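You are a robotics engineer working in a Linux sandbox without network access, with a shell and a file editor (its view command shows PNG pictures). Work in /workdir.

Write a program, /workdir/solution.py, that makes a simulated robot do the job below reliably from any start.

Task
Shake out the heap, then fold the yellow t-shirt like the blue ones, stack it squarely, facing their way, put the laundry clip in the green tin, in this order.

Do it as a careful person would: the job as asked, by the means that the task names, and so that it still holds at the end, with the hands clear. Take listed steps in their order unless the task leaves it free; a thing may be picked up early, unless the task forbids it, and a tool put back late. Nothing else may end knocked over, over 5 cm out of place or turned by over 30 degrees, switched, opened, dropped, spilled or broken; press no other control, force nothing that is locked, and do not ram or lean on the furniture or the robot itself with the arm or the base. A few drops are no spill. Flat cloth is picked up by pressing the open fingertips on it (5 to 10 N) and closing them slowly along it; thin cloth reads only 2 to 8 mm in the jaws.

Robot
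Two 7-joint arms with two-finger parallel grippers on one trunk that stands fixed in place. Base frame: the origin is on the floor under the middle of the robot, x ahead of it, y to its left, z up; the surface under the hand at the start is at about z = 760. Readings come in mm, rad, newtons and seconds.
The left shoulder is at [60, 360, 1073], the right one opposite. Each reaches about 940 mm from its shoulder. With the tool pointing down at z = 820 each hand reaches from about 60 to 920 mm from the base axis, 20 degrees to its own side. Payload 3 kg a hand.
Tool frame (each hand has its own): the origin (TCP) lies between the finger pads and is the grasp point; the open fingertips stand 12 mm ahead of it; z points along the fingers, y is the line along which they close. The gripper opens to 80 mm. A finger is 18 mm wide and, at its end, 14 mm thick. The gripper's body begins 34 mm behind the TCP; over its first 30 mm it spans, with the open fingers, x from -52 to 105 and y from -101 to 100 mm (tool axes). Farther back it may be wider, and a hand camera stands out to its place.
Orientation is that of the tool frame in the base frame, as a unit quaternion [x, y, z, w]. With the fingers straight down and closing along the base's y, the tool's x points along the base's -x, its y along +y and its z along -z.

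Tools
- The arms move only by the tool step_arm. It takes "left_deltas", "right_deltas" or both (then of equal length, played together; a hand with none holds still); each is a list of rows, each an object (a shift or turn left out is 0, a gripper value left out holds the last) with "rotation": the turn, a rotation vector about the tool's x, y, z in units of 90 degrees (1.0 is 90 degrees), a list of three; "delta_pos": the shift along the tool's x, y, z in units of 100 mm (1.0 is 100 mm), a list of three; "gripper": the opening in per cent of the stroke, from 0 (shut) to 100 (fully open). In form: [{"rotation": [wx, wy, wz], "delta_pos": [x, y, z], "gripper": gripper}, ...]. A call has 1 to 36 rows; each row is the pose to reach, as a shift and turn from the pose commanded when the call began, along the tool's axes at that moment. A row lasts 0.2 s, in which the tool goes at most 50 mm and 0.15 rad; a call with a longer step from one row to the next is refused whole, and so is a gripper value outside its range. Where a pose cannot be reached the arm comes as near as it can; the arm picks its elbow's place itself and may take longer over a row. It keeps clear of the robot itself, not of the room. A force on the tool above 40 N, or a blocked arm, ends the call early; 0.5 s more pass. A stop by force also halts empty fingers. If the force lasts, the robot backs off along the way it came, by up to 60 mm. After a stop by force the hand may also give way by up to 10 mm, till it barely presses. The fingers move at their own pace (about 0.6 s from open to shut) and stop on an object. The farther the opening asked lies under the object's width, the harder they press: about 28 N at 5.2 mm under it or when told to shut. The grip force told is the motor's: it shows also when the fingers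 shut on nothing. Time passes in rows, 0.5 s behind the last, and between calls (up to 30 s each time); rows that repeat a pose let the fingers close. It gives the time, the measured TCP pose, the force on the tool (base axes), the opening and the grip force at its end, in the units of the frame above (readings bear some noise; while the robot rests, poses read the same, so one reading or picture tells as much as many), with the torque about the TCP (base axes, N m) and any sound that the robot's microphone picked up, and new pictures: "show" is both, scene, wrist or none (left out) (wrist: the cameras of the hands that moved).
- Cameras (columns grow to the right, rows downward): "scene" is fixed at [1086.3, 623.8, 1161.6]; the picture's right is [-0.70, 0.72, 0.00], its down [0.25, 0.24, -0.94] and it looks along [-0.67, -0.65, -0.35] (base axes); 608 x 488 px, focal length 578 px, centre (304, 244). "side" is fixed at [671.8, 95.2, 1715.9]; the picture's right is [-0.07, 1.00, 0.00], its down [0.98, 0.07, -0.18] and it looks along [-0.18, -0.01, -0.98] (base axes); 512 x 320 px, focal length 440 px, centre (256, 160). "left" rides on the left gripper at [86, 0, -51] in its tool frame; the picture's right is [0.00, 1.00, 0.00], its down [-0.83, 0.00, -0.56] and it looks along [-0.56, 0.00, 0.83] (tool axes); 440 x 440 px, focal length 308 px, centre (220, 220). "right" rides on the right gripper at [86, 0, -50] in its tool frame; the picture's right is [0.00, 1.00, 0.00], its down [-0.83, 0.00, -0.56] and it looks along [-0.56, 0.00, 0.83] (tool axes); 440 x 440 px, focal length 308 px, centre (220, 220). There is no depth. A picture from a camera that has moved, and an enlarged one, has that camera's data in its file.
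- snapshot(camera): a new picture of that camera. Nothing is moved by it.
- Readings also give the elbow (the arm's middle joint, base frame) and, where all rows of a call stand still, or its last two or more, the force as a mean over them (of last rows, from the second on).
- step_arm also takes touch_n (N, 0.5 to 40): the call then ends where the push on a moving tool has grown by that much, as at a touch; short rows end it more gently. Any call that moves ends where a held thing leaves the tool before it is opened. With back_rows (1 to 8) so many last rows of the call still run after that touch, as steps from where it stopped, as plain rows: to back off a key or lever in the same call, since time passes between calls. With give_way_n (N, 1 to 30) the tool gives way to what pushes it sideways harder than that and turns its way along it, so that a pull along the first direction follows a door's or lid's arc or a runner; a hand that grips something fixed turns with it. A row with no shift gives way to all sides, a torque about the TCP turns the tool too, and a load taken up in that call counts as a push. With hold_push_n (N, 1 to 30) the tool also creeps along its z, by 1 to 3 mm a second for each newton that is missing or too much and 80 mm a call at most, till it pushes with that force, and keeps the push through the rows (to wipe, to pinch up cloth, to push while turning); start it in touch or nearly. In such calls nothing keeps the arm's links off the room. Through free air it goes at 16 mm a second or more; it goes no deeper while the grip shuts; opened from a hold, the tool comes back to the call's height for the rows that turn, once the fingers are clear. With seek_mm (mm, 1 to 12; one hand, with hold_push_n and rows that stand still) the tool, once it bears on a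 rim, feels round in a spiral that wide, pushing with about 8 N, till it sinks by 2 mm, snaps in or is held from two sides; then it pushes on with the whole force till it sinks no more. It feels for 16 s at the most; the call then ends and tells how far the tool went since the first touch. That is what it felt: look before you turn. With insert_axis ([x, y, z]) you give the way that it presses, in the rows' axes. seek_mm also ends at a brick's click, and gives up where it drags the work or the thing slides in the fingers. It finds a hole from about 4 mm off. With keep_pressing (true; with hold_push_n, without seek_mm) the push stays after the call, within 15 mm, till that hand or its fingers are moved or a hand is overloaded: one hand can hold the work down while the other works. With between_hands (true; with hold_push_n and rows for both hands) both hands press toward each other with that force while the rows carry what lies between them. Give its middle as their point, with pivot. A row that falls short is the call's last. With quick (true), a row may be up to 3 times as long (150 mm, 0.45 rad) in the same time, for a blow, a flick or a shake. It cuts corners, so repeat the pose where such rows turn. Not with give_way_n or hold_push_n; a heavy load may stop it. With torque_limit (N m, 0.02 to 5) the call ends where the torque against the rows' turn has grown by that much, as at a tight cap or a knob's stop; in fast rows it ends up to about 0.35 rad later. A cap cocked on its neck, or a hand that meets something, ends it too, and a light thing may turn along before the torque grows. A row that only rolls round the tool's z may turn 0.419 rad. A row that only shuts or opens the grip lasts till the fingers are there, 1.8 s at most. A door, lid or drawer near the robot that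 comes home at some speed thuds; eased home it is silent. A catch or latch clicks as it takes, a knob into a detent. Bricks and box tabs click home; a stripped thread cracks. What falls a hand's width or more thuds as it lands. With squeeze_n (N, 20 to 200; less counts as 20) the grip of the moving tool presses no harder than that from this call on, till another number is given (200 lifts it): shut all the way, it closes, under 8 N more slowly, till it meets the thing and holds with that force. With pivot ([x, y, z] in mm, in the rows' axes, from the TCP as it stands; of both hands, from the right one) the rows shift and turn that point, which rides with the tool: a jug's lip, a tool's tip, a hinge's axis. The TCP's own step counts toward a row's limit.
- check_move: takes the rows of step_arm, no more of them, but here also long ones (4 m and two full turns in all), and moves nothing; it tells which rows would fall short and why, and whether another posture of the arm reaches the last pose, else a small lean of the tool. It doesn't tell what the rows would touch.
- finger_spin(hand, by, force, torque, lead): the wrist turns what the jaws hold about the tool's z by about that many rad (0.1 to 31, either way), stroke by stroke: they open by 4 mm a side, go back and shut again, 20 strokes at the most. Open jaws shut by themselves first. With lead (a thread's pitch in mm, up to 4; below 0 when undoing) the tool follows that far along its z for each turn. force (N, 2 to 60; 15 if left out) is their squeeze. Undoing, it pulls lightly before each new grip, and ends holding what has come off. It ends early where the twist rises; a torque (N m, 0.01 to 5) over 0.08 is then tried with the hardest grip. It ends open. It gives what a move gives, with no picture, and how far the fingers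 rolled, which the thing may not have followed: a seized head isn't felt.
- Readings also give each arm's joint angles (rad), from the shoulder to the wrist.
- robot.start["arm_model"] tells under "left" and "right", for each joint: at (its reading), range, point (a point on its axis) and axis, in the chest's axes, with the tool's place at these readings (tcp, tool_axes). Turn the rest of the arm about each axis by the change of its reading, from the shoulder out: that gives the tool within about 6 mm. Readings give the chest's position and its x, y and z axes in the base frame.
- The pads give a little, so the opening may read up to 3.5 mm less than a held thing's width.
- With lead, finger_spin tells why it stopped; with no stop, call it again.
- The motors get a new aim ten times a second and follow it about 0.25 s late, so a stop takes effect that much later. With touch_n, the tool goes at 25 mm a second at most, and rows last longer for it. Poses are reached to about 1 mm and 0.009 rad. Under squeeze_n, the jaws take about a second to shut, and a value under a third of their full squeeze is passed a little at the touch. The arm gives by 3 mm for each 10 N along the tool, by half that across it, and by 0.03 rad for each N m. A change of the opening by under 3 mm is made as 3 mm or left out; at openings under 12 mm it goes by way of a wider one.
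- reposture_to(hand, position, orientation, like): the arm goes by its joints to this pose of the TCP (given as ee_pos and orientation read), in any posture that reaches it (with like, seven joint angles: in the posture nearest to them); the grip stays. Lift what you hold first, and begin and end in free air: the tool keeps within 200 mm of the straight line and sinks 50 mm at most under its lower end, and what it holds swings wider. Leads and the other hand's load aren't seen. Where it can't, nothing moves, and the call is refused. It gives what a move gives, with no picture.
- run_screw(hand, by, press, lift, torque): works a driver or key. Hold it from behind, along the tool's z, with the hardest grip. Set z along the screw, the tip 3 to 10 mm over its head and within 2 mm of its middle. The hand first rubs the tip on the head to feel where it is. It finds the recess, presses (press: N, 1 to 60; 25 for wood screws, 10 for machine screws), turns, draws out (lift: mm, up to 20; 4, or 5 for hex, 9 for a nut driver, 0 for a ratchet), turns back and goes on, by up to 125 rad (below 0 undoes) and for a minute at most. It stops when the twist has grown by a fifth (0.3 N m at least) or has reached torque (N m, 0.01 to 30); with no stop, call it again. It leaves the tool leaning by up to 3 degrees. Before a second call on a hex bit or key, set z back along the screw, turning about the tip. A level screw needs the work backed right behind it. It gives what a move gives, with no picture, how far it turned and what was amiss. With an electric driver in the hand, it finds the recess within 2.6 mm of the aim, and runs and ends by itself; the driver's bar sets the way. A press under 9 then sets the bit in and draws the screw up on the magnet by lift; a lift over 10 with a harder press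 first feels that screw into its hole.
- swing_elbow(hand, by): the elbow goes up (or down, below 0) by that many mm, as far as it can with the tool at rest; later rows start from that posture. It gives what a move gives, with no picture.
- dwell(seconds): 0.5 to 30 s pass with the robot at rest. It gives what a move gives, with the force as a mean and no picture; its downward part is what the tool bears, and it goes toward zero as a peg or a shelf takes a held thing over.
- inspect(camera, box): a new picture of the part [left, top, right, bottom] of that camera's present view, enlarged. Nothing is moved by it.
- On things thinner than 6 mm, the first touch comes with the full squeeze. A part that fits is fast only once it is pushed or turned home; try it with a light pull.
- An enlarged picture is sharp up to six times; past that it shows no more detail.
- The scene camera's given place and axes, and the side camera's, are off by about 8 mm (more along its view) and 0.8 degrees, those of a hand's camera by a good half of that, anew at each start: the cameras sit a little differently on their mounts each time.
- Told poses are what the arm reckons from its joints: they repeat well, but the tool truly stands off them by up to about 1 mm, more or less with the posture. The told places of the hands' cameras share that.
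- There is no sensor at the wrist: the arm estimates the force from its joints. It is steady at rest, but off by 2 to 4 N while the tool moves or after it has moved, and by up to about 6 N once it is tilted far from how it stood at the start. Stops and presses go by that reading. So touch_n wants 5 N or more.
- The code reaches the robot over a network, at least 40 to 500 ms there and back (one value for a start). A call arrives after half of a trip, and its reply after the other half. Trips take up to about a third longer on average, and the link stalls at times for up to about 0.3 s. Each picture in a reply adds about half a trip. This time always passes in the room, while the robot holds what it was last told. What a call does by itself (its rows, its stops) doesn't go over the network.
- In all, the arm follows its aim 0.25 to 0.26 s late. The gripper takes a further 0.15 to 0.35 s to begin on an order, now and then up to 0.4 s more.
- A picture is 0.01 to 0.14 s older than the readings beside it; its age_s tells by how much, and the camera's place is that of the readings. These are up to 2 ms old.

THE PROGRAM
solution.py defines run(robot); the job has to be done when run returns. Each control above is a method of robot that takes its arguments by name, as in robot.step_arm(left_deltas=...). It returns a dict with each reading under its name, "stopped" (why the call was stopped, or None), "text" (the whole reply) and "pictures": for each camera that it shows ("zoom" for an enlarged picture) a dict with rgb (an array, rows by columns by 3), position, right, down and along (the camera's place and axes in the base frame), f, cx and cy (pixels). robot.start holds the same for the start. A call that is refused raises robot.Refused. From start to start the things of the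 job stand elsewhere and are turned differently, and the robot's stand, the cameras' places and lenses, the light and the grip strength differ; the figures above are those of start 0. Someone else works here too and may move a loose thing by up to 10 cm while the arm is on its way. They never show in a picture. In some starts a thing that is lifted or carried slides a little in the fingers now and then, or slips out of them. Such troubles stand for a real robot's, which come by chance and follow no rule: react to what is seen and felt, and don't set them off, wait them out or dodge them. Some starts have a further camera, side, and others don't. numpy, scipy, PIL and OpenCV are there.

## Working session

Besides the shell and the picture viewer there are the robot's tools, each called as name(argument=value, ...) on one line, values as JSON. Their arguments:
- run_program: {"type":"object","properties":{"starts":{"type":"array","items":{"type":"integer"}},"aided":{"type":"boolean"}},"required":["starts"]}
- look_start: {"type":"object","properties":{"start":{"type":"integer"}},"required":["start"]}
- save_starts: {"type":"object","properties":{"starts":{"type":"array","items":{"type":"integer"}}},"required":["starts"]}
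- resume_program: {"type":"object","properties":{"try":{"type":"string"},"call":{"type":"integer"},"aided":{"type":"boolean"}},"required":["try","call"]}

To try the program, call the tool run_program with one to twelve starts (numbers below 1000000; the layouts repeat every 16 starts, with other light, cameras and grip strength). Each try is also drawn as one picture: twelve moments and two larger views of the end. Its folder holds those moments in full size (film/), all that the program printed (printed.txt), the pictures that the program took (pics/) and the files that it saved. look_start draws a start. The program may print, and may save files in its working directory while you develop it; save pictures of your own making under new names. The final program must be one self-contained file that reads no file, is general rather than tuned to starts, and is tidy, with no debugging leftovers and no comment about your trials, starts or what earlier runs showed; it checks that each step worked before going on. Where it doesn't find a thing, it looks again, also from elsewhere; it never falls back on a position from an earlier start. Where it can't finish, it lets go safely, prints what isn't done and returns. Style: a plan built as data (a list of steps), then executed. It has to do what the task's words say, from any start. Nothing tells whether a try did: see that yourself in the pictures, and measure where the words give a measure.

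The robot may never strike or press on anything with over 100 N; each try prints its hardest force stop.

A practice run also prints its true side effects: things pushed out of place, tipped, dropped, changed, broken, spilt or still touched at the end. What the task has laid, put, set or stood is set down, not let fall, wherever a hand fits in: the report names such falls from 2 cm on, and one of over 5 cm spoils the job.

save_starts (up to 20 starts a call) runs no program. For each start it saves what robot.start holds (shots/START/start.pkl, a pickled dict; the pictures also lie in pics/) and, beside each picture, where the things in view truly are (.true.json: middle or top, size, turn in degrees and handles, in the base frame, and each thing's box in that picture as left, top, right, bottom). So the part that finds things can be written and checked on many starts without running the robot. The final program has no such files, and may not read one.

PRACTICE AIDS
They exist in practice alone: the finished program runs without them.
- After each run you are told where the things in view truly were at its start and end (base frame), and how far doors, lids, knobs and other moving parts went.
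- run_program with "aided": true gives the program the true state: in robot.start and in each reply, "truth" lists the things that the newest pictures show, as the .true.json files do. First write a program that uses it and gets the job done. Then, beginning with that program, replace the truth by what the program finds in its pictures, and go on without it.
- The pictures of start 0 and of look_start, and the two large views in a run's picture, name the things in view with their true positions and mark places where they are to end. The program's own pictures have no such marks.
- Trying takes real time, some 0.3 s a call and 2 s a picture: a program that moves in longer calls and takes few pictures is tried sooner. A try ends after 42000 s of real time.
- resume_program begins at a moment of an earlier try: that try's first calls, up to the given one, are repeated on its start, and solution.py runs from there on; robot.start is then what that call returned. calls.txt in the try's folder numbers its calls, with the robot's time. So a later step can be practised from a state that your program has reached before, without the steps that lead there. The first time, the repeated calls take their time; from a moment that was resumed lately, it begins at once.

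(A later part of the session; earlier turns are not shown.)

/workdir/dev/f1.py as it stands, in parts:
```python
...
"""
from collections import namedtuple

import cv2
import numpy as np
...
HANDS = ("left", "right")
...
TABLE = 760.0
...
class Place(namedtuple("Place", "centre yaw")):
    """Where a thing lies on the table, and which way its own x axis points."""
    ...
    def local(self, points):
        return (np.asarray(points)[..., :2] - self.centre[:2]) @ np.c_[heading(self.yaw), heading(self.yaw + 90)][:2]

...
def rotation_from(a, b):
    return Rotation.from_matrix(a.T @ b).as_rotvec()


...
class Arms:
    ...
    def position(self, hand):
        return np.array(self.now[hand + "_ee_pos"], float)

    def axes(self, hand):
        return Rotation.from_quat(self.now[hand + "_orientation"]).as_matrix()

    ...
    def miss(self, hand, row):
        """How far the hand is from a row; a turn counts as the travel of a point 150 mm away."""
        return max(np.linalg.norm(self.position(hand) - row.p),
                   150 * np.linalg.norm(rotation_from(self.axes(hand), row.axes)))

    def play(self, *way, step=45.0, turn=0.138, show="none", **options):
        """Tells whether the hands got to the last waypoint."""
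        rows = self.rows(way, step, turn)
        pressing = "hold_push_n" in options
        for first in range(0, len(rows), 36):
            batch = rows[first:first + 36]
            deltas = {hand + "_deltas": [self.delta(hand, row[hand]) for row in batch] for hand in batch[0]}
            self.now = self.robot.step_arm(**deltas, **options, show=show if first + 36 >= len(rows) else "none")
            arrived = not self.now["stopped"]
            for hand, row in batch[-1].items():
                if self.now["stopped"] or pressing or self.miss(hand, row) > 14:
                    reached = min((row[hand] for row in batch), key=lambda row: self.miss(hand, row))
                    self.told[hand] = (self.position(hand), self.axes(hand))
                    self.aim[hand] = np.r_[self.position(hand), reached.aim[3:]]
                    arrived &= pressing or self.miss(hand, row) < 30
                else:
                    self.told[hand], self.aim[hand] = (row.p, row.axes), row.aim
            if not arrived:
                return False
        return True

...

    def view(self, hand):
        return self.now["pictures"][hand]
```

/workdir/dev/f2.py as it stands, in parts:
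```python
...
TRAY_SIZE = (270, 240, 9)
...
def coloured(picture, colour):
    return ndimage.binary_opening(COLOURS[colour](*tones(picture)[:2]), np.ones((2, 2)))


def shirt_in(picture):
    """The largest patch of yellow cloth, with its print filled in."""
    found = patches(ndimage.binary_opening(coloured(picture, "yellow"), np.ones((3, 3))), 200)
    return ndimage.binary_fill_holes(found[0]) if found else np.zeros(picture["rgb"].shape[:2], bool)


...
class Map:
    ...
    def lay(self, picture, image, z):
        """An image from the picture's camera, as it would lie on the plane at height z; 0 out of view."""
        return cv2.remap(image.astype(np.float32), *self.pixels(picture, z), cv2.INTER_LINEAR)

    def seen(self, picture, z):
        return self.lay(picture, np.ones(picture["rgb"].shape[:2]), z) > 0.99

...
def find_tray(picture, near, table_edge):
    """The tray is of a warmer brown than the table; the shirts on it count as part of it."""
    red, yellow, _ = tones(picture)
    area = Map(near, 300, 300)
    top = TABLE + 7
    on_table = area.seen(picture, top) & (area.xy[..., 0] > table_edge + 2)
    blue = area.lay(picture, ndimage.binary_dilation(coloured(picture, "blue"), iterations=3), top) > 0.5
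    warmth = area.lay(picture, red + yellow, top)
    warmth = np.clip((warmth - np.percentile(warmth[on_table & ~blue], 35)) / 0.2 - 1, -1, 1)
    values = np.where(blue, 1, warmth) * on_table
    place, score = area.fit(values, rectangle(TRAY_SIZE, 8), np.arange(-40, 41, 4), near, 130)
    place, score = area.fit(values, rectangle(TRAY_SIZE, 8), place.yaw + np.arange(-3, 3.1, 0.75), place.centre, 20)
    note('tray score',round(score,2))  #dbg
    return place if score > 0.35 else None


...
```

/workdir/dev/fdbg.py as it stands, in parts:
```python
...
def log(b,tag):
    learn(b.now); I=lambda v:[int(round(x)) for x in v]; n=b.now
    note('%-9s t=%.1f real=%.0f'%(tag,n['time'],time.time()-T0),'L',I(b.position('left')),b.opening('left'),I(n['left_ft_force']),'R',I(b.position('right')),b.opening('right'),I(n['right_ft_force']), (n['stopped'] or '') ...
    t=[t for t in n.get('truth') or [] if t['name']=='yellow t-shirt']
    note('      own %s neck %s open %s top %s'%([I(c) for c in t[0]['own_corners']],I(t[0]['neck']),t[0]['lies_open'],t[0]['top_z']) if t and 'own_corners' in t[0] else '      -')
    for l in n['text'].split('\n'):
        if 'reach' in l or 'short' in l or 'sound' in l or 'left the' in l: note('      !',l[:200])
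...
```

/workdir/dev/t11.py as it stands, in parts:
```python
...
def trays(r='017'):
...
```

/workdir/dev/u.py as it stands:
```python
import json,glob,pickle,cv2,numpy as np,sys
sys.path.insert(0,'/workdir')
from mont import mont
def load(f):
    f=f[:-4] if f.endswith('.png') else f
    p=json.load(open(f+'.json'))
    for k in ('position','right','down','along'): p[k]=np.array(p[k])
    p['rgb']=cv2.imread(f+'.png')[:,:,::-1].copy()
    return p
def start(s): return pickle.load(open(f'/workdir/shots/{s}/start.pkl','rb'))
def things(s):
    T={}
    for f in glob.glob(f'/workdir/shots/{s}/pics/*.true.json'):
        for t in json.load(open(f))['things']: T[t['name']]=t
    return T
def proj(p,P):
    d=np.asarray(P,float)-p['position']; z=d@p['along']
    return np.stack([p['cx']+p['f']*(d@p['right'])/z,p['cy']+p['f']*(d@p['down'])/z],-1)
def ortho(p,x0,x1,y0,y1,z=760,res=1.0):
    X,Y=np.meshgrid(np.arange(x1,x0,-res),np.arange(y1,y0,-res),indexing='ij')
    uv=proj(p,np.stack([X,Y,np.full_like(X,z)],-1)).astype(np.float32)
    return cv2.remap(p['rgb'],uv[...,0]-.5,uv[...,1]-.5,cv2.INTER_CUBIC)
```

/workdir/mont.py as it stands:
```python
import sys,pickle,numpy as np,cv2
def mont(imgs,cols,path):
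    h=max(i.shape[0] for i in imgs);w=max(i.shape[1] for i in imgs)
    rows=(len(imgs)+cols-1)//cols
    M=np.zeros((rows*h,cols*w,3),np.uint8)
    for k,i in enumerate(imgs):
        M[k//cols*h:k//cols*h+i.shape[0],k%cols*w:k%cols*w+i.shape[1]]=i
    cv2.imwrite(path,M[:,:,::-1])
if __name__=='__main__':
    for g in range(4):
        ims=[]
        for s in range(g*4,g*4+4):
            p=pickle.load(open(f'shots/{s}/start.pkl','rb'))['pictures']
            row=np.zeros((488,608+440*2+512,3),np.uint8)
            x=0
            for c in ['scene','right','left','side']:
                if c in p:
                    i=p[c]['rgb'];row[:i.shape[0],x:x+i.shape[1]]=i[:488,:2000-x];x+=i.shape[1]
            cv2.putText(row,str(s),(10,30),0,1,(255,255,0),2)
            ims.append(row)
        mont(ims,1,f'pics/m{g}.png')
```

```bash
cd /workdir; sed -n 330,450p dev/f3.py; cat dev/fdbg.py; cat dev/lg.py dev/v.py; cat dev/fake2.py; ls runs
```

```text
        def at(y, z, share=1.0, lean=1.0):
            pitch, tilt = (0, share * (20 - 5 * lean)), np.array([20, -30]) * min(1, 1.5 * share) * lean
            return pair([x, y, z], span, 90 * sense * share, pitch[::sense], tilt[::sense])

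        mark('hang')  #dbg
        arms.fly(arms.shifted(50 * Z), at(self.lane, 1060, 0), step=55)
        self.shake((0, 0, -40), 1)
        start = self.fold_line + 240
        mark('turned!')  #dbg
        arms.go(*[at(self.lane + (start - self.lane) * k, 1060 - 55 * k, k) for k in (0.25, 0.5, 0.75, 1)], step=40)
        self.check_hold()
        mark('folded!')  #dbg
        arms.go(at(self.fold_line + 135, 900, lean=0.8), at(self.fold_line + 50, 825, lean=0.25),
                paced(at(self.fold_line + 8, 796, lean=0.0), 25), step=40)
        arms.go(self.let_go(40), arms.shifted(130 * Z))
        self.part()
        self.shirt = np.array([self.edge + 127, self.fold_line + 110])
        shirt = self.view_shirt(["left"], TABLE + 7).face([90])
        if not shirt:
            raise Trouble("the folded shirt's front does not show")
        self.dock.centre[1] = shirt.at(150, -PACKET_HALF_WIDTH)[1] + 214

    def part(self):
        """Takes the hands away from each other, each to its own side."""
        self.arms.fly({hand: to(aim[:3] + 170 * SIDE[hand] * Y + 60 * Z) for hand, aim in self.arms.aim.items()})

    def fold_onto_pile(self):
        """Lifts the shirt by a ridge along one side of the collar, and lays it to and fro on the pile."""
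        arms, cloth = self.arms, self.view_shirt(["left"], TABLE + 7)
        shirt = cloth.face([90])
        if not shirt:
            raise Trouble("the shirt's front does not show")
        fold = 60 - cloth.extent(shirt.at(60, -PACKET_HALF_WIDTH), -heading(shirt.yaw))
        note('half', shirt, fold)  #dbg
        along = {"left": 150, "right": min(fold + 24, 8)}
        self.pinch({hand: Place(shirt.at(along[hand], -PACKET_HALF_WIDTH), shirt.yaw - 90 - 90 * SIDE[hand])
                    for hand in HANDS}, 60, 10, pitch=(15, 8), thick=6)
        span = along["left"] - along["right"]
        ahead = (sum(along.values()) - COLLAR_TIP - fold) / 2 - 5
        pile, top = self.places["tray"], TABLE + PILE_SIZE[2]
        start = level(shirt.at(80), 1165)

        def over(left, height, tilt=(12, -42)):
            return pair(pile.at(ahead, left, top + height), span, 90 - pile.yaw, (10, 24), tilt)

        def turning(k):
            return pair(start + k * (pile.at(ahead, -75, 1165) - start), span, (90 - pile.yaw) * k,
                        (15 - 5 * k, 15 + 9 * k), np.array([12, -42]) * min(1, 1.5 * k))

        mark('hang')  #dbg
        arms.go(arms.shifted(40 * Z), turning(0))
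        self.shake((0, 0, -40), 1)
        mark('turned!')  #dbg
        arms.go(*[turning(k) for k in (0.25, 0.5, 0.75, 1)], PAUSE, step=35)
        self.check_hold()
        mark('apex!')  #dbg
        arms.go(over(-60, 320), over(APEX - 10, 230), over(APEX, 180), step=30)
        mark('laid!')  #dbg
        arms.go(over(-55, 55, (5, -35)), paced(over(-76, 28, (0, -30)), 15), step=30)
        mark('released!')  #dbg
        arms.go(self.let_go(30), paced(over(-92, 50, (0, -30)), 14), over(-110, 130, (0, -30)))
        self.part()
        self.shirt = pile.centre[:2]
        self.view_shirt(HANDS, top + 14)
        report(self)  #dbg

    def recover(self):
        """Lays down what the hands hold, opens them and takes them up."""
        arms = self.arms
        holding = [hand for hand in HANDS if 0.8 < arms.opening(hand) < 14 and arms.aim[hand][2] > TABLE + 60]
        if holding:
            arms.play({hand: to(level(aim, max(aim[2], 1150))) for hand, aim in arms.aim.items()})
            middle = self.lane - (SIDE[holding[0]] * 130 if len(holding) == 1 else 0)
            span = 330 if len(holding) == 1 else 200
            arms.play(pair([650, middle, 1150], span), pair([740, middle, TABLE + 70], span))
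            self.shirt = np.array([690, self.lane])
        arms.play(self.let_go(), self.clear())


APEX = 45
Step = namedtuple("Step", "name action tries back_to else_to", defaults=(3, None, None))

PLAN = [
    Step("find the things", Job.survey),
    Step("make room for the tray", Job.make_room, else_to="set the clip aside"),
    Step("set the clip aside", Job.set_clip_aside, else_to="make room for the shirt"),
    Step("make room for the shirt", Job.widen_lane, else_to="slide the pile back"),
    Step("shake out the heap", Job.shake_out, else_to="slide the pile back"),
    Step("spread the shirt face up", Job.spread, 2, "shake out the heap", "slide the pile back"),
    Step("fold the shirt across", Job.fold_across, 2, "shake out the heap", "slide the pile back"),
    Step("bring the pile near", Job.fetch_tray, 2, else_to="slide the pile back"),
    Step("fold the shirt onto the pile", Job.fold_onto_pile, 1, else_to="slide the pile back"),
    Step("slide the pile back", Job.return_tray, 2, else_to="put the tin back"),
    Step("put the tin back", Job.return_tin, else_to="put the clip in the tin"),
    Step("put the clip in the tin", Job.stow_clip),
]


def run(robot):
    """Carries out the plan. A step that fails is tried again from back_to; one that is given up leads to else_to."""
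    job = Job(robot)
    setup(job)  #dbg
    names = [step.name for step in PLAN]
    failures = dict.fromkeys(names, 0)
    index = 0
    while index < len(PLAN):
        step = PLAN[index]
        note('STEP', step.name)  #dbg
        try:
            step.action(job)
            index += 1
        except (Trouble, robot.Refused) as trouble:
            note('TROUBLE', trouble)  #dbg
            job.recover()
            failures[step.name] += 1
            if failures[step.name] < step.tries:
                index = names.index(step.back_to or step.name)
            else:
                onward = names.index(step.else_to) if step.else_to else len(PLAN)
                print(f"Not done: {', '.join(names[index:onward])} ({trouble})")
                index = onward


import time, sys
T0=time.time(); TAG=['']; TRUE={}
def note(*a):
    with open('log.txt','a') as f, np.printoptions(precision=1,suppress=True): print(*a,file=f)
def mark(t): TAG[0]=t
def learn(now):
    for t in now.get('truth') or []:
        TRUE['low' if t['name']=='folded blue t-shirt' and t['centre'][2]<790 else t['name']]=t
def log(b,tag):
    learn(b.now); I=lambda v:[int(round(x)) for x in v]; n=b.now
    note('%-9s t=%.1f real=%.0f'%(tag,n['time'],time.time()-T0),'L',I(b.position('left')),b.opening('left'),I(n['left_ft_force']),'R',I(b.position('right')),b.opening('right'),I(n['right_ft_force']), (n['stopped'] or '')[:110])
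    t=[t for t in n.get('truth') or [] if t['name']=='yellow t-shirt']
    note('      own %s neck %s open %s top %s'%([I(c) for c in t[0]['own_corners']],I(t[0]['neck']),t[0]['lies_open'],t[0]['top_z']) if t and 'own_corners' in t[0] else '      -')
    for l in n['text'].split('\n'):
        if 'reach' in l or 'short' in l or 'sound' in l or 'left the' in l: note('      !',l[:200])
_play=Arms.play
def play_logged(self,*a,**k):
    tag=TAG[0]; TAG[0]=''
    if tag.endswith('!'): k['show']='both'; tag=tag[:-1]
    if not tag:
        f=sys._getframe(1)
        while f.f_code.co_name in('go','fly'): f=f.f_back
        tag='.'+f.f_code.co_name
    r=_play(self,*a,**k); log(self,tag+('' if r else ' FAIL')); return r
Arms.play=play_logged
def compare(job,name,place):
    t=TRUE.get({'clip':'laundry clip','tin':'green tin','tray':'flat wooden tray','basket':'shallow wicker basket'}[name])
    note('   seen',name,place.centre[:2],'%.1f'%place.yaw,*(('err',(place.centre-t['centre'])[:2],'%.1f'%nearest(place.yaw-t['yaw'],0,90)) if t else ()))
def report(job):
    job.arms.robot.snapshot(camera='scene')
    for n in ('yellow t-shirt','folded blue t-shirt','low','flat wooden tray'): note('   TRUE',TRUE.get(n))
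def setup(job):
    global APEX
    learn(job.arms.now); s=job.arms.now
    k=int(s['left_ee_pos'][0]*10)+int(s['right_ee_pos'][0]*10); job.k=k
    APEX=(35,50)[k%2]; note('var',APEX)
# lg.py run start t0 t1 [own] : compact log
import sys,re
run,s,t0,t1=sys.argv[1],sys.argv[2],float(sys.argv[3]),float(sys.argv[4]); own=len(sys.argv)>5
t=0; last=''
for l in open(f'/workdir/runs/{run}_start{s}/log.txt'):
    m=re.search(r' t=([\d.]+)',l)
    if m: t=float(m.group(1))
    if not t0<=t<=t1: continue
    l=l.rstrip()
    if l.startswith('      own'):
        if not own or l==last: continue
        last=l
    if l=='      -' or 'score' in l or 'TRUE' in l: continue
    l=re.sub(r'real=\d+ ','',l); l=re.sub(r'Place\(centre=array\(\[(.*?), +0\. *\]\), yaw=(-?\d+)\.?\d*\)',r'(\1 @\2)',l); l=l.replace(', ',',').replace('  ',' ')
    print(l[:170])
# v.py run starts tag[:index] kind cols : montage of the pictures taken at the logged tag
from u import *
from t3 import parse
def groups(run):
    G={}
    for f in sorted(glob.glob(run+'/pics/*.json')):
        if 'true' not in f: G.setdefault(int(f.split('/')[-1][:3]),{})[f[:-5].split('_')[-1]]=f[:-5]
    return G
def tcp(f):
    p=json.load(open(f+'.json')); d,a=np.array(p['down']),np.array(p['along'])
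    return np.array(p['position'])-86*(-.826*d-.564*a)+51*(-.564*d+.826*a)
def shots(run):
    P=parse(run); out=[]; k=0
    for n,g in sorted(groups(run).items()):
        cs=[c for c in g if c in('left','right')]
        if n==0 or not cs: continue
        E=[max(np.linalg.norm(tcp(g[c])-d[c[0].upper()]) for c in cs) for d in P]
        c=[j for j in range(k,len(P)) if E[j]<4.5]
        if not c: continue
        j=c[0]
        if j+1<len(P) and E[j+1]<4.5 and P[j+1]['tag'].startswith(('shaken','pinched')): j+=1
        out.append((P[j],g)); k=j+1
    return out
def top(g,d,box,z=764,res=1.3,marks=True):
    x0,x1,y0,y1=box; ims=[]; cs=[c for c in ('left','right') if c in g]
    for c in cs: ims.append(ortho(load(g[c]),x0,x1,y0,y1,z,res))
    im=ims[0].copy()
    if len(ims)>1:
        w=int((y1-(d['L'][1]+d['R'][1])/2)/res); im[:,w:]=ims[1][:,w:]*(np.median(ims[0])/max(np.median(ims[1]),1))**0
    im=np.clip(im*1.35,0,255).astype(np.uint8)
    for x in range(int(np.ceil(x0/100)*100),int(x1),100): r=int((x1-x)/res); cv2.line(im,(0,r),(8,r),(255,255,255)); cv2.putText(im,str(x),(8,r+4),0,.35,(0,255,255))
    for y in range(int(np.ceil(y0/100)*100),int(y1),100): c=int((y1-y)/res); cv2.line(im,(c,0),(c,8),(255,255,255)); cv2.putText(im,str(y),(c-8,18),0,.35,(0,255,255))
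    if marks and 'own' in d:
        for n,q in zip(('H1','H2','S1','S2','N'),d['own']+[d['neck']]):
            u,v=int((y1-q[1])/res),int((x1-q[0])/res); cv2.circle(im,(u,v),2,(0,255,255),-1); cv2.putText(im,n,(u+3,v),0,.4,(255,255,255))
    return im
if __name__=='__main__':
    run,tags,kind,cols=sys.argv[1],sys.argv[2].split(','),sys.argv[3],int(sys.argv[4]); ims=[]
    res=float(sys.argv[5]) if len(sys.argv)>5 else 1.4
    for r in sorted(glob.glob(f'/workdir/runs/{run}_start*'),key=lambda r:int(r.split('start')[1])):
        if len(sys.argv)>6 and r.split('start')[1] not in sys.argv[6].split(','): continue
        S=shots(r)
        for t in tags:
            t,_,i=t.partition(':'); L=[s for s in S if s[0]['tag'].replace(' FAIL','')==t]
            if i: L=L[int(i):][:1]
            for d,g in L:
                y=(d['L'][1]+d['R'][1])/2
                if kind=='top': im=top(g,d,(520,930,y-280,y+280),res=res)
                elif kind in g: im=np.clip(load(g[kind])['rgb']*1.2,0,255).astype(np.uint8); im=cv2.resize(im,None,fx=1/res,fy=1/res,interpolation=cv2.INTER_AREA)
                else: continue
                cv2.putText(im,f"{r.split('start')[1]} {t} {d['t']:.0f}",(40,im.shape[0]-6),0,.55,(255,60,60),2); ims.append(im)
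    mont(ims,cols,'/workdir/pics/a.png'); print(len(ims))
# kinematic dry run with drawn pictures and a collision check
import sys,os,numpy as np
from scipy.spatial.transform import Rotation as Rot
from u import *
TR={0:(876,180,14),1:(830,381,2),2:(876,380,-6),3:(886,386,-5),4:(829,436,0),5:(848,374,-2),6:(846,164,-9),8:(843,275,-3),9:(835,218,-3),10:(885,376,0),11:(842,315,5),15:(887,168,8)}
BK={0:-467,1:-263,2:-286,3:-270,4:-227,5:-293,6:-488,8:-345,9:-465,10:-242,11:-382,15:-474}
PTS={'finger':np.array([[x,y,12.] for x in(-9,9) for y in(-1,1)]),'body':np.array([[x,y,-34.] for x in(-25,0,25) for y in np.linspace(-101,101,15)]),'cam':np.array([[x,y,z] for x,z in((69,-62),(86,-50),(104,-38.)) for y in(-22,22)])}
class Fake:
    class Refused(Exception): pass
    def __init__(s,n):
        s.start=start(n); s.st=dict(s.start); s.calls=0; s.n=n; T=things(n); P=G['Place']; s.y0=y0=round(T['yellow t-shirt']['centre'][1]/50)*50
        s.o={'tin':P(np.array(T['green tin']['centre'][:2]+[0.]),T['green tin']['yaw']),'clip':P(np.array(T['laundry clip']['centre'][:2]+[0.]),T['laundry clip']['yaw']),'tray':P(np.array(TR[n][:2]+(0.,)),TR[n][2]),'basket':P(np.array([686,BK[n],0.]),0),'cup':P(np.array([940,y0-133,0.]),0),'bowl':P(np.array([910,y0-283,0.]),0)}
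        s.held=None; s.said=set()
    def hit(s,h,p,R,op):
        for part,Q in PTS.items():
            Q=Q.copy()
            if part=='finger': Q[:,1]*=op/2+14
            Q=p+Q@R.T; o=s.o
            for name,m,top in (('table',Q[:,0]>553,756),('basket',o['basket'].covers(Q,(220,270))&~o['basket'].covers(Q,(196,246)),820),('pile',o['tray'].covers(Q+[5,0,0],(229,189)),806),('tray',o['tray'].covers(Q,(250,240)),768),('tin',o['tin'].covers(Q,(120,80))&(part!='finger'),790),('cup',np.linalg.norm(o['cup'].local(Q),axis=1)<41,812),('bowl',np.linalg.norm(o['bowl'].local(Q),axis=1)<80,802)):
                if (m&(Q[:,2]<top+2)).any() and (STEP[0],h,part,name) not in s.said: s.said.add((STEP[0],h,part,name)); print('  HIT',STEP[0],h,part,name,p.round(),'by %.0f'%(top-Q[m,2].min()))
    def step_arm(s,left_deltas=None,right_deltas=None,quick=False,show='none',hold_push_n=0,**k):
        s.calls+=1; st=dict(s.st); n=0; P=G['Place']
        if left_deltas and right_deltas: assert len(left_deltas)==len(right_deltas)
        for h,D in (('left',left_deltas),('right',right_deltas)):
            if not D: continue
            assert 1<=len(D)<=36; n=len(D)
            p0=np.array(st[h+'_ee_pos']);R0=Rot.from_quat(st[h+'_orientation']); lp,lr=np.zeros(3),Rot.identity()
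            for r in D:
                p=np.array(r['delta_pos'])*100;R=Rot.from_rotvec(np.array(r['rotation'])*np.pi/2)
                assert np.linalg.norm(p-lp)<=(150 if quick else 50),(p,lp); assert (lr.inv()*R).magnitude()<=(.45 if quick else .15)
                lp,lr=p,R; q=p0+R0.apply(p); M=(R0*R).as_matrix()
                if G['stretch'](h,q,M)>716: print('far',s.calls,h,q.round())
                if 'gripper' in r: st[h+'_opening']=max(17 if 'clip' in STEP[0] else 5,r['gripper']*.8)
                yaw=G['bearing'](M[:,1])-90
                if h=='left':
                    on='clip' if 'clip' in STEP[0] and st['left_opening']<20 else 'tray' if hold_push_n>20 else None
                    if on and not s.held: s.held=(P(q*[1,1,0],yaw).local(s.o[on].centre),s.o[on].yaw-yaw)
                    if on: s.o[on]=P(P(q*[1,1,0],yaw).at(*s.held[0]),yaw+s.held[1])
                    else: s.held=None
                    t=s.o['tin']
                    if ('tin back' in STEP[0] or 'for the tray' in STEP[0]) and q[2]<790:
                        l=t.local(q); s.o['tin']=P(t.at(*(l-np.clip(l,[-47,-8],[47,8]))),t.yaw)
                if not s.held: s.hit(h,q-M[:,2]*(-9 if 0 else 0)+(M[:,2]*(q[2]-775) if 0<hold_push_n<20 else 0),M,st[h+'_opening'])
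            st[h+'_ee_pos']=list(p0+R0.apply(lp)); st[h+'_orientation']=list((R0*lr).as_quat())
        st['time']+=n*.2+.7; st['pictures']={}; s.st=st
        if show!='none':
            s.render()
            if 'near' in STEP[0]: cv2.imwrite(f'p{s.calls}.png',st['pictures']['left']['rgb'][...,::-1]); G['note']('   fake tray',s.calls,s.o['tray'])
        return st
    def render(s):
        st=s.st; P=G['Place']; y0=s.y0; J=JOB[0]
        half=[(191,0),(203,50),(160,145),(100,200),(20,160),(-209,158)]; face=True
        if 'spread' in STEP[0]: pl=P(np.array([830,y0-30,0.]),3); half[:3]=[(30,0)]; half[1]=(30,190); face=False
        elif 'across' in STEP[0] and st['time']-STEP[1]<6: pl=P(np.array([690 if s.n%2 else 640,y0-30,0.]),180*(s.n%2)+2)
        elif 'across' in STEP[0] or 'pile' in STEP[0]: pl=P(np.array([655,J.fold_line+21,0.]),91); half[-1]=(-21,158)
        else: pl=P(np.array([705,y0,0.]),20); half=[(80,0),(60,70),(0,105),(-70,50)]; face=False
        rect=lambda o,a,b,z:[o.at(x*a/2,y*b/2,z) for x,y in((1,1),(1,-1),(-1,-1),(-1,1))]
        polys=[(rect(P(np.array([y,0,0.]),0),60,3000,760),(170,110,62)) for y in(523,463,403)]
        polys+=[(rect(s.o['basket'],220,270,820),(150,112,66)),(rect(s.o['tray'],270,240,767),(110,72,38)),(rect(s.o['tray'],220,180,806),(70,95,112)),(rect(s.o['tin'],120,80,790),(45,62,45)),(rect(s.o['clip'],80,22,776),(130,48,38))]
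        polys+=[([pl.at(a,v,763) for a,v in half+[(a,-v) for a,v in half[::-1]]],(150,105,33))]
        if face: polys+=[([pl.at(a+r*np.cos(t),v+r*np.sin(t),763) for t in np.arange(0,6.28,.4)],(80,50,30)) for a,v,r in G['PAW']]
        for h in ('left','right'):
            R=Rot.from_quat(st[h+'_orientation']).as_matrix(); p=np.array(st[h+'_ee_pos'])
            pic={'position':p+R@[90,-6,-49],'right':R[:,1],'down':R@[-.826,0,-.564],'along':R@[-.564,0,.826],'f':308.5,'cx':220.,'cy':220.}
            im=np.full((440,440,3),(110,88,63),np.uint8)
            for Q,c in polys:
                if ((np.array(Q)-pic['position'])@pic['along']>1).all(): cv2.fillPoly(im,[((proj(pic,Q)-.5)*8).clip(-90000,90000).astype(np.int32)],c,shift=3)
            pic['rgb']=im; pic['position']=p+R@[86,0,-51]; st['pictures'][h]=pic
    def snapshot(s,camera): return s.st
if __name__=='__main__':
    os.makedirs('/tmp/fk',exist_ok=True); os.chdir('/tmp/fk')
    if os.path.exists('log.txt'): os.remove('log.txt')
    G={}; exec(open('/workdir/solution.py').read(),G); STEP=['',0]; JOB=[None]
    def wrap(step):
        def act(job): STEP[:]=step.name,f.st['time']; JOB[0]=job; step.action(job)
        return step._replace(action=act)
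    G['PLAN'][:]=[wrap(x) for x in G['PLAN']]
    for n in map(int,sys.argv[1:]):
        f=Fake(n); G['run'](f); print(n,'calls',f.calls,'time %.0f'%f.st['time'])
002_start6
003_start0
004_start0
004_start11
004_start2
004_start5
005_start0
005_start1
005_start10
005_start12
005_start2
005_start3
005_start4
005_start5
005_start8
005_start9
006_start0
006_start1
006_start10
006_start11
006_start2
006_start3
006_start4
006_start5
006_start6
006_start7
006_start8
006_start9
007_start4
008_start10
009_start4
010_start10
010_start4
010_start6
010_start8
011_start4
012_start4
013_start1
013_start10
013_start15
013_start4
013_start6
013_start8
014_start4
015_start0
015_start1
015_start10
015_start11
015_start12
015_start15
015_start2
015_start3
015_start4
015_start8
015_start9
016_start0
016_start1
016_start11
016_start16
016_start20
016_start3
016_start4
016_start8
017_start0
017_start1
017_start10
017_start11
017_start12
017_start15
017_start2
017_start3
017_start4
017_start5
017_start8
017_start9
```

View /workdir/pics/a.png

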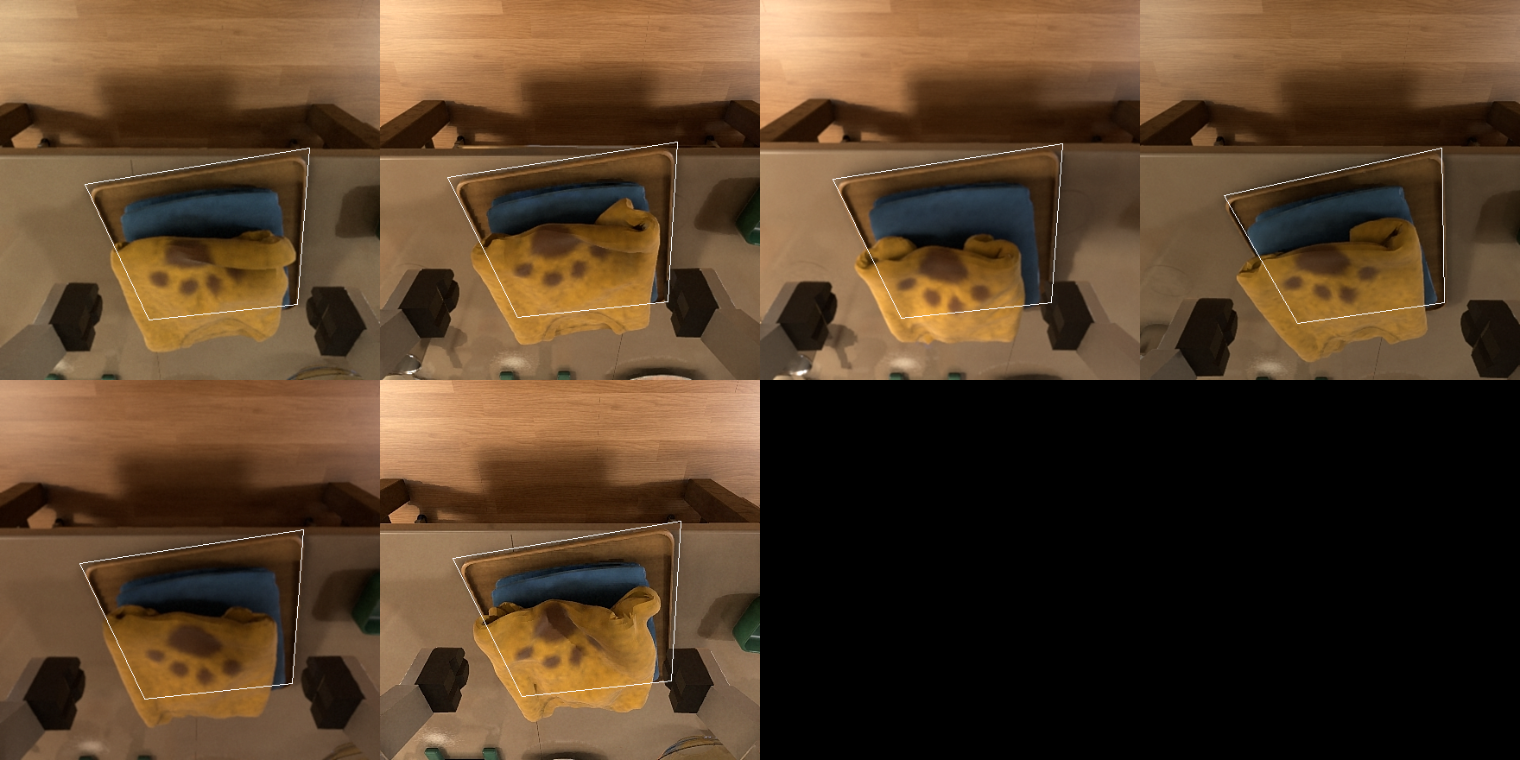

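```bash
cd /workdir; grep -h "^hem" runs/017_start*/log.txt | cut -c1-150; cd dev; python3 -c "
from u import *
s=start(0); print([k for k in s]); print(s['left_joint angles'] if 'left_joint angles' in s else None)
"; cat u.py | head -40; cat t11.py; head -c 1500 ../runs/017_start2/calls.txt
```

```text
hem Place(centre=array([640. , -58.8,   0. ]), yaw=5.332158881659566) 301.3038333642637 True
hem Place(centre=array([635.,  70.,   0.]), yaw=2.619548795394678) 306.32009401931174 True
hem Place(centre=array([633.,  85.,   0.]), yaw=2.5692410201481835) 312.313944613429 True
hem Place(centre=array([662. , -54.4,   0. ]), yaw=-0.758840124268545) 302.026488904533 True
hem Place(centre=array([603. , -28.5,   0. ]), yaw=1.123302714075436) 306.0588178765644 True
hem Place(centre=array([626. , -31.8,   0. ]), yaw=0.0) 278.0 True
hem Place(centre=array([656. ,  22.9,   0. ]), yaw=1.4878675288277776) 308.1038785864274 True
hem Place(centre=array([657. ,  62.7,   0. ]), yaw=-4.059346364799254) 310.7796647144082 True
hem Place(centre=array([654. ,  64.3,   0. ]), yaw=5.514911591245053) 291.3485884640597 True
hem Place(centre=array([646. ,  54.8,   0. ]), yaw=3.7640348649057245) 304.6571843892738 True
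hem Place(centre=array([684. , -39.4,   0. ]), yaw=-2.245742565895071) 306.23520372419625 True
hem Place(centre=array([669., -89.,   0.]), yaw=-1.909152432996379) 300.1666203960727 True
['stopped', 'text', 'time', 'left_ee_pos', 'left_orientation', 'left_ft_force', 'left_torque', 'left_opening', 'left_gripper_force', 'left_joint angles', 'left_elbow', 'right_ee_pos', 'right_orientation', 'right_ft_force', 'right_torque', 'right_opening', 'right_gripper_force', 'right_joint angles', 'right_elbow', 'chest position', 'chest axes', 'pictures', 'arm_model']
[-0.026, -0.201, 0.007, 2.265, 0.002, 1.077, -0.021]
import json,glob,pickle,cv2,numpy as np,sys
sys.path.insert(0,'/workdir')
from mont import mont
def load(f):
    f=f[:-4] if f.endswith('.png') else f
    p=json.load(open(f+'.json'))
    for k in ('position','right','down','along'): p[k]=np.array(p[k])
    p['rgb']=cv2.imread(f+'.png')[:,:,::-1].copy()
    return p
def start(s): return pickle.load(open(f'/workdir/shots/{s}/start.pkl','rb'))
def things(s):
    T={}
    for f in glob.glob(f'/workdir/shots/{s}/pics/*.true.json'):
        for t in json.load(open(f))['things']: T[t['name']]=t
    return T
def proj(p,P):
    d=np.asarray(P,float)-p['position']; z=d@p['along']
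    return np.stack([p['cx']+p['f']*(d@p['right'])/z,p['cy']+p['f']*(d@p['down'])/z],-1)
def ortho(p,x0,x1,y0,y1,z=760,res=1.0):
    X,Y=np.meshgrid(np.arange(x1,x0,-res),np.arange(y1,y0,-res),indexing='ij')
    uv=proj(p,np.stack([X,Y,np.full_like(X,z)],-1)).astype(np.float32)
    return cv2.remap(p['rgb'],uv[...,0]-.5,uv[...,1]-.5,cv2.INTER_CUBIC)
from u import *
import v,re,pickle,os
note=lambda *a: None
exec(open('f1.py').read()+open('f2.py').read())
np.set_printoptions(precision=0,suppress=True)
def cal(run):
    m=re.findall(r'camera error \[ *([-\d.]+) +([-\d.]+)',open(run+'/log.txt').read()); return np.array(m[-1],float) if m else np.zeros(2)
def pic(g,h,e):
    p=load(g[h])
    if h=='left':
        tx=-.826*p['down']-.564*p['along']; p['position']=p['position']-tx*e[0]-p['right']*e[1]
    return p
def looks(runs=('017',)):
    for r in runs:
        for run in sorted(glob.glob(f'/workdir/runs/{r}_start*'),key=lambda r:int(r.split('start')[1])):
            e=cal(run)
            for d,g in v.shots(run):
                if d['tag']=='look' and 'own' in d and d['neck'][2]>500 and 'left' in g and 'right' in g: yield run.split('/')[-1],d,[pic(g,h,e) for h in HANDS]
def trays(r='017'):
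    for run in sorted(glob.glob(f'/workdir/runs/{r}_start*'),key=lambda r:int(r.split('start')[1])):
        e=cal(run); L=open(run+'/log.txt').read().split('\n'); edge=float(re.search(r'edge ([\d.]+)','\n'.join(L)).group(1)); T={}; t=None; packet=False
        for l in L:
            m=re.search(r' t=([\d.]+)',l)
            if m: t=float(m.group(1))
            if l.startswith('released'): packet=True
            m=re.match(r'\s+seen tray \[ *([-\d.]+) +([-\d.]+) *\] ([-\d.]+) err \[ *([-\d.]+) +([-\d.]+) *\] ([-\d.]+)',l)
            if m and t>18: x,y,w,ex,ey,ew=map(float,m.groups()); T[t]=(x-ex,y-ey,w-ew,packet)
        if run.endswith('start15'): T[206.1]=(698,228,10,True); T[208.2]=T[206.1]
        for d,g in v.shots(run):
            if d['t'] in T and 'left' in g: yield run.split('_start')[1],d,pic(g,'left',e),T[d['t']],edge
1 2.3 s step_arm
2 4.5 s step_arm
3 7.3 s step_arm
4 9.5 s step_arm
5 11.8 s step_arm
6 14.6 s step_arm
7 17.4 s step_arm
8 19.1 s step_arm
9 20.8 s step_arm
10 22.8 s step_arm
11 25.6 s step_arm
12 27.5 s step_arm
13 30.1 s step_arm
14 32.9 s step_arm
15 35.3 s step_arm
16 38.3 s step_arm
17 40.5 s step_arm
18 43.8 s step_arm
19 51.3 s step_arm
20 53.3 s step_arm
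21 56.5 s step_arm
22 59.1 s step_arm
23 62.9 s step_arm
24 65.4 s step_arm
25 69.2 s step_arm
26 71.4 s step_arm
27 75.0 s step_arm
28 77.6 s step_arm
29 80.5 s step_arm
30 85.9 s step_arm
31 88.3 s step_arm
32 89.9 s step_arm
33 94.1 s step_arm
34 97.5 s step_arm
35 100.7 s step_arm
36 103.4 s step_arm
37 106.6 s step_arm
38 110.5 s step_arm
39 113.2 s step_arm
40 114.9 s step_arm
41 119.3 s step_arm
42 121.0 s step_arm
43 122.6 s step_arm
44 125.7 s step_arm
45 129.4 s step_arm
46 135.6 s step_arm
47 138.6 s step_arm
48 140.2 s step_arm
49 144.4 s step_arm
50 147.3 s step_arm
51 149.5 s step_arm
52 153.3 s step_arm
53 154.5 s step_arm
54 157.1 s step_arm
55 160.1 s step_arm
56 161.8 s step_arm
57 166.5 s step_arm
58 168.2 s step_arm
59 169.9 s step_arm
60 173.1 s step_arm
61 175.8 s step_arm
62 177.6 s step_arm
63 179.4 s step_arm
64 181.0 s step_arm
65 184.8 s step_arm
66 186.5 s step_arm
67 188.6 s step_arm
```

```bash
cd /workdir/dev; python3 v.py 017 look:1,trail:1 top 8 2.4
```

```text
24
```

View /workdir/pics/a.png

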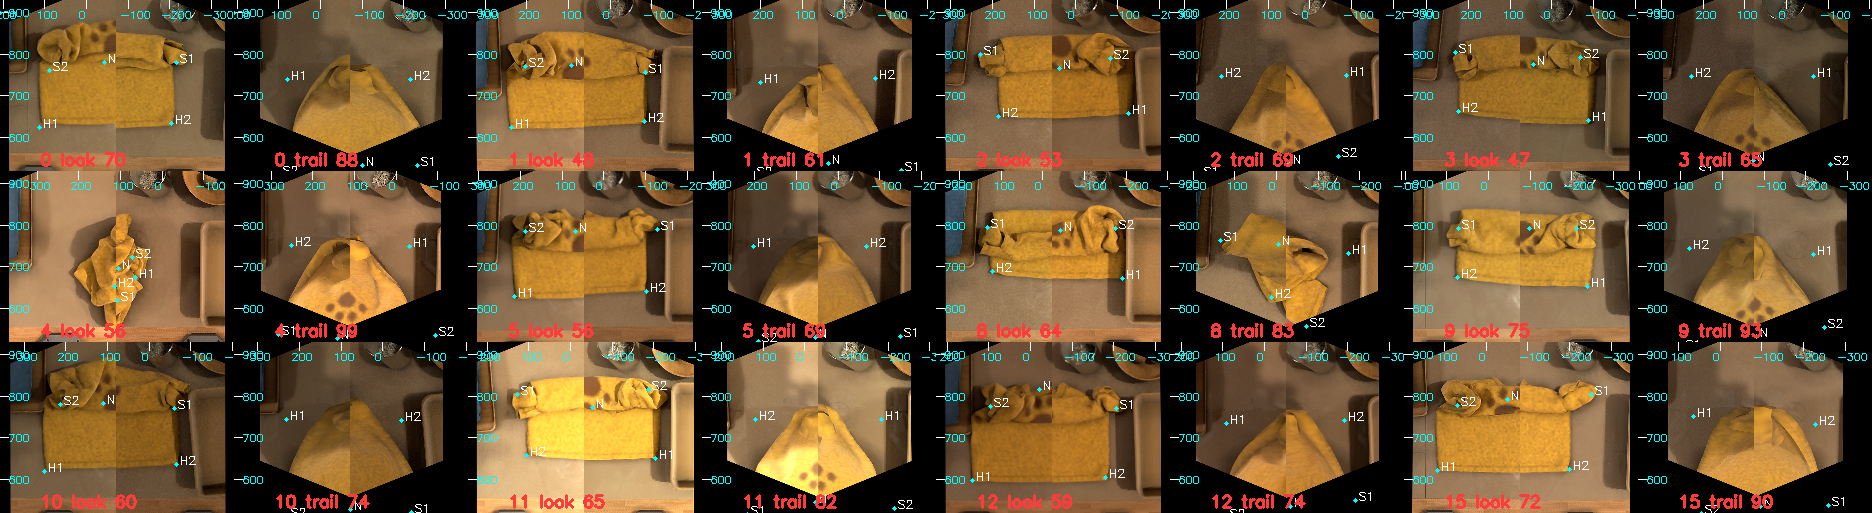

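```bash
cd /workdir/dev; python3 - <<'E'
import re
def sub(f,a,b):
    s=open(f).read(); assert s.count(a)==1,(f,a,s.count(a)); open(f,'w').write(s.replace(a,b))
# ---- arms
sub('f1.py','''                if self.now["stopped"] or pressing or self.miss(hand, row) > 14:
                    reached = min((row[hand] for row in batch), key=lambda row: self.miss(hand, row))
                    self.told[hand] = (self.position(hand), self.axes(hand))
                    self.aim[hand] = np.r_[self.position(hand), reached.aim[3:]]
                    arrived &= pressing or self.miss(hand, row) < 30
                else:
                    self.told[hand], self.aim[hand] = (row.p, row.axes), row.aim
''','''                self.aim[hand] = row.aim
                if self.now["stopped"] or pressing or self.miss(hand, row) > 14:
                    reached = min((row[hand] for row in batch), key=lambda row: self.miss(hand, row))
                    self.aim[hand] = np.r_[self.position(hand), reached.aim[3:]]
                    arrived &= pressing or self.miss(hand, row) < 30
                true_to_row = np.linalg.norm(rotation_from(self.axes(hand), row.axes)) < 0.03
                self.told[hand] = (self.position(hand), row.axes if true_to_row else self.axes(hand))
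''')
sub('f1.py','''    def view(self, hand):
''','''    def unwind(self):
        """Brings arms whose upper joints have wound up against each other back to the posture they began in."""
        for hand in HANDS:
            like = np.array(self.robot.start[hand + "_joint angles"])
            if abs(self.now[hand + "_joint angles"][2] - like[2]) > 0.7:
                like[6] -= np.radians(self.aim[hand][3])
                with suppress(self.robot.Refused):
                    self.now = self.robot.reposture_to(hand=hand, position=self.position(hand).tolist(), like=like.tolist(),
                                                       orientation=list(self.now[hand + "_orientation"]))
                    self.told[hand] = (self.position(hand), self.axes(hand))
                log(self, 'unwind')  #dbg

    def view(self, hand):
''')
sub('f1.py','from collections import namedtuple\n','from collections import namedtuple\nfrom contextlib import suppress\n')
# ---- vision
sub('f2.py','''    top = TABLE + 7
    on_table = area.seen(picture, top) & (area.xy[..., 0] > table_edge + 2)
    blue = area.lay(picture, ndimage.binary_dilation(coloured(picture, "blue"), iterations=3), top) > 0.5
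    warmth = area.lay(picture, red + yellow, top)
    warmth = np.clip((warmth - np.percentile(warmth[on_table & ~blue], 35)) / 0.2 - 1, -1, 1)
    values = np.where(blue, 1, warmth) * on_table
''','''    top = TABLE + TRAY_SIZE[2]
    on_table = area.seen(picture, top) & (area.xy[..., 0] > table_edge + 2)
    blue = area.lay(picture, ndimage.binary_dilation(coloured(picture, "blue"), iterations=3), top) > 0.5
    open_view = on_table & (area.lay(picture, shirt_in(picture), top) < 0.5)
    warmth = area.lay(picture, red + yellow, top)
    warmth = np.clip((warmth - np.percentile(warmth[open_view & ~blue], 35)) / 0.2 - 1, -1, 1)
    values = np.where(blue, 1, warmth) * open_view
''')
sub('f2.py','return place if score > 0.35 else None','return place if score > 0.25 else None')
E
cat > t12.py <<'E'
from t11 import *
S=[]
note=lambda *a: S.append(a[1])
import t11; t11.note=note
E=[]
for s,d,p,T,edge in trays():
    t=t11.find_tray(p,np.array([T[0]+8,T[1]-8,0]),edge)
    e=Place(np.array(T[:2]),T[2]).local(t.centre) if t else None
    print(s,d['t'],T[3],S[-1],e if t is None else (e.round(1).tolist(),round(t.yaw-T[2],1)))
    if t: E.append(e)
print(np.mean(E,0),np.std(E,0))
E
python3 t12.py | tail -50 | paste - - | cut -c1-140
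```

```text
4 216.2 False 0.46 ([0.4, -2.0], -0.8)	4 224.8 False 0.45 ([0.4, -2.0], -0.8)
4 234.3 False 0.47 ([0.4, -2.0], 0.0)	4 243.0 False 0.45 ([0.4, -2.0], 0.0)
4 251.5 False 0.44 ([-1.5, -2.4], -0.8)	5 110.5 False 0.6 ([2.1, -1.9], -0.5)
5 121.1 False 0.52 ([9.5, -3.7], -0.5)	5 159.3 True 0.36 ([3.2, -4.6], -1.2)
5 170.1 True 0.47 ([2.1, -1.9], -0.2)	8 112.6 False 0.59 ([4.0, 0.2], -0.2)
9 43.4 False 0.57 ([2.1, -1.9], 0.8)	9 52.3 False 0.6 ([2.0, -2.0], 1.0)
9 128.9 False 0.6 ([2.0, -2.0], 1.0)	9 139.9 False 0.5 ([1.7, -2.3], -0.2)
9 176.3 False 0.52 ([1.7, -2.3], -0.2)	9 187.0 False 0.57 ([2.1, -1.9], 0.5)
10 119.4 False 0.42 ([0.0, 2.0], 0.0)	10 140.0 False 0.38 ([0.3, 2.0], -0.5)
10 157.9 False 0.34 ([0.5, 1.9], 0.2)	10 198.8 True 0.35 ([0.5, 1.9], 0.5)
10 211.6 True 0.4 ([1.3, 4.3], -0.5)	10 220.5 True 0.38 ([1.2, 4.3], 0.5)
10 229.5 True 0.37 ([-1.0, 5.9], -0.5)	10 238.6 True 0.4 ([1.3, 4.3], -0.5)
10 249.5 True 0.41 ([1.3, 4.3], -0.5)	10 258.5 True 0.41 ([1.3, 4.3], -0.5)
10 267.5 True 0.41 ([1.3, 4.3], -0.2)	10 277.9 True 0.43 ([1.3, 4.3], -0.2)
10 286.8 True 0.42 ([1.4, 4.2], -0.8)	11 121.6 False 0.52 ([6.0, -0.4], 0.8)
11 131.6 False 0.4 ([4.3, 1.1], 0.8)	11 137.5 False 0.44 ([5.9, -1.2], 0.8)
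11 144.9 False 0.38 ([6.3, 0.6], 0.5)	11 179.1 False 0.39 ([5.8, -1.3], -0.2)
11 188.8 False 0.49 ([3.9, 2.1], -0.2)	12 115.0 False 0.54 ([0.0, -2.0], 0.0)
12 125.6 False 0.64 ([3.6, -2.7], 0.5)	12 133.6 False 0.48 ([-0.3, -2.0], 0.2)
12 170.7 True 0.37 ([0.0, 0.0], 0.5)	12 179.9 True 0.44 ([0.0, 0.0], 0.0)
15 38.4 False 0.48 ([3.4, -4.5], -0.8)	15 48.0 False 0.53 ([3.9, -4.1], 0.5)
15 132.8 False 0.52 ([3.9, -4.1], 0.5)	15 143.8 False 0.36 ([0.8, -6.3], -0.5)
15 152.9 False 0.35 ([2.4, 1.5], -0.5)	15 159.2 False 0.39 ([4.4, 1.0], -0.5)
15 167.6 False 0.35 ([4.3, 1.3], -0.2)	15 206.1 True 0.28 ([2.9, -6.6], 0.5)
15 208.2 True 0.4 ([4.9, -7.0], 0.5)	[ 2. -0.] [2. 3.]
```

```bash
cd /workdir; grep -B6 -A3 -E "(52|85|98) N" runs/017_start*/log.txt | grep -v "own\|      -" | cut -c6-220 | head -50
```

```text
017_start10/log.txt-tray score 0.42
017_start10/log.txt-   seen tray [886. 379.] 0.0 err [1. 3.] 0.0
017_start10/log.txt-over rim  t=122.2 real=3188 L [749, 378, 786] 80.0 [0, 1, 0] R [560, -136, 1098] 79.6 [2, -1, 0] 
017_start10/log.txt-.slide_tray t=123.9 real=3195 L [750, 378, 781] 79.8 [-10, 1, 21] R [559, -136, 1098] 79.6 [1, -1, 0] 
017_start10/log.txt:slid FAIL t=128.4 real=3230 L [566, 254, 774] 79.8 [-1, 3, 6] R [560, -136, 1098] 79.6 [1, -1, 0] stopped in row 17 (left hand): the force on the tool passed its limit at 85 N (the readings are f
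017_start10/log.txt:TROUBLE stopped in row 17 (left hand): the force on the tool passed its limit at 85 N (the readings are from after the stop); the commanded pose is now the measured one
017_start10/log.txt-.recover  t=130.7 real=3236 L [566, 255, 910] 44.9 [1, 1, 1] R [560, -136, 1098] 44.7 [0, -1, 0] 
017_start10/log.txt-STEP bring the pile near

017_start12/log.txt-tray score 0.48
017_start12/log.txt-   seen tray [844.9 260.7] 0.0 err [ 0.9 -0.3] 0.0
017_start12/log.txt-over rim  t=117.4 real=3140 L [708, 261, 785] 80.0 [0, 1, 0] R [559, -178, 1096] 80.0 [-2, 1, 0] 
017_start12/log.txt-.slide_tray t=118.8 real=3146 L [709, 261, 781] 80.0 [-8, 2, 20] R [558, -179, 1096] 80.0 [-2, 1, -1] 
017_start12/log.txt:slid FAIL t=121.8 real=3166 L [562, 232, 773] 80.0 [1, 0, 2] R [559, -179, 1096] 80.0 [0, 1, 1] stopped in row 10 (left hand): the force on the tool passed its limit at 98 N (the readings are fro
017_start12/log.txt:TROUBLE stopped in row 10 (left hand): the force on the tool passed its limit at 98 N (the readings are from after the stop); the commanded pose is now the measured one
017_start12/log.txt-.recover  t=123.7 real=3172 L [562, 232, 910] 44.9 [0, 1, 0] R [559, -179, 1095] 44.9 [0, 1, 0] 
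017_start12/log.txt-STEP bring the pile near

017_start4/log.txt-tray score 0.58
017_start4/log.txt-   seen tray [831. 434.] 0.0 err [ 2. -2.] 0.0
017_start4/log.txt-over rim  t=139.7 real=3911 L [694, 435, 787] 79.9 [0, 0, 0] R [560, -119, 1096] 79.9 [0, 1, -3] 
017_start4/log.txt-.slide_tray t=141.3 real=3920 L [695, 435, 781] 79.7 [-10, -1, 21] R [559, -119, 1097] 79.9 [1, 1, -3] 
017_start4/log.txt:slid FAIL t=145.0 real=3949 L [604, 291, 774] 79.9 [0, -1, 1] R [560, -119, 1096] 79.9 [1, 2, -1] stopped in row 16 (left hand): the force on the tool passed its limit at 52 N (the readings are fr
017_start4/log.txt:TROUBLE stopped in row 16 (left hand): the force on the tool passed its limit at 52 N (the readings are from after the stop); the commanded pose is now the measured one
017_start4/log.txt-.recover  t=147.0 real=3955 L [604, 291, 909] 45.0 [0, 1, 0] R [560, -119, 1096] 45.0 [1, 1, -2] 
017_start4/log.txt-STEP bring the pile near
```

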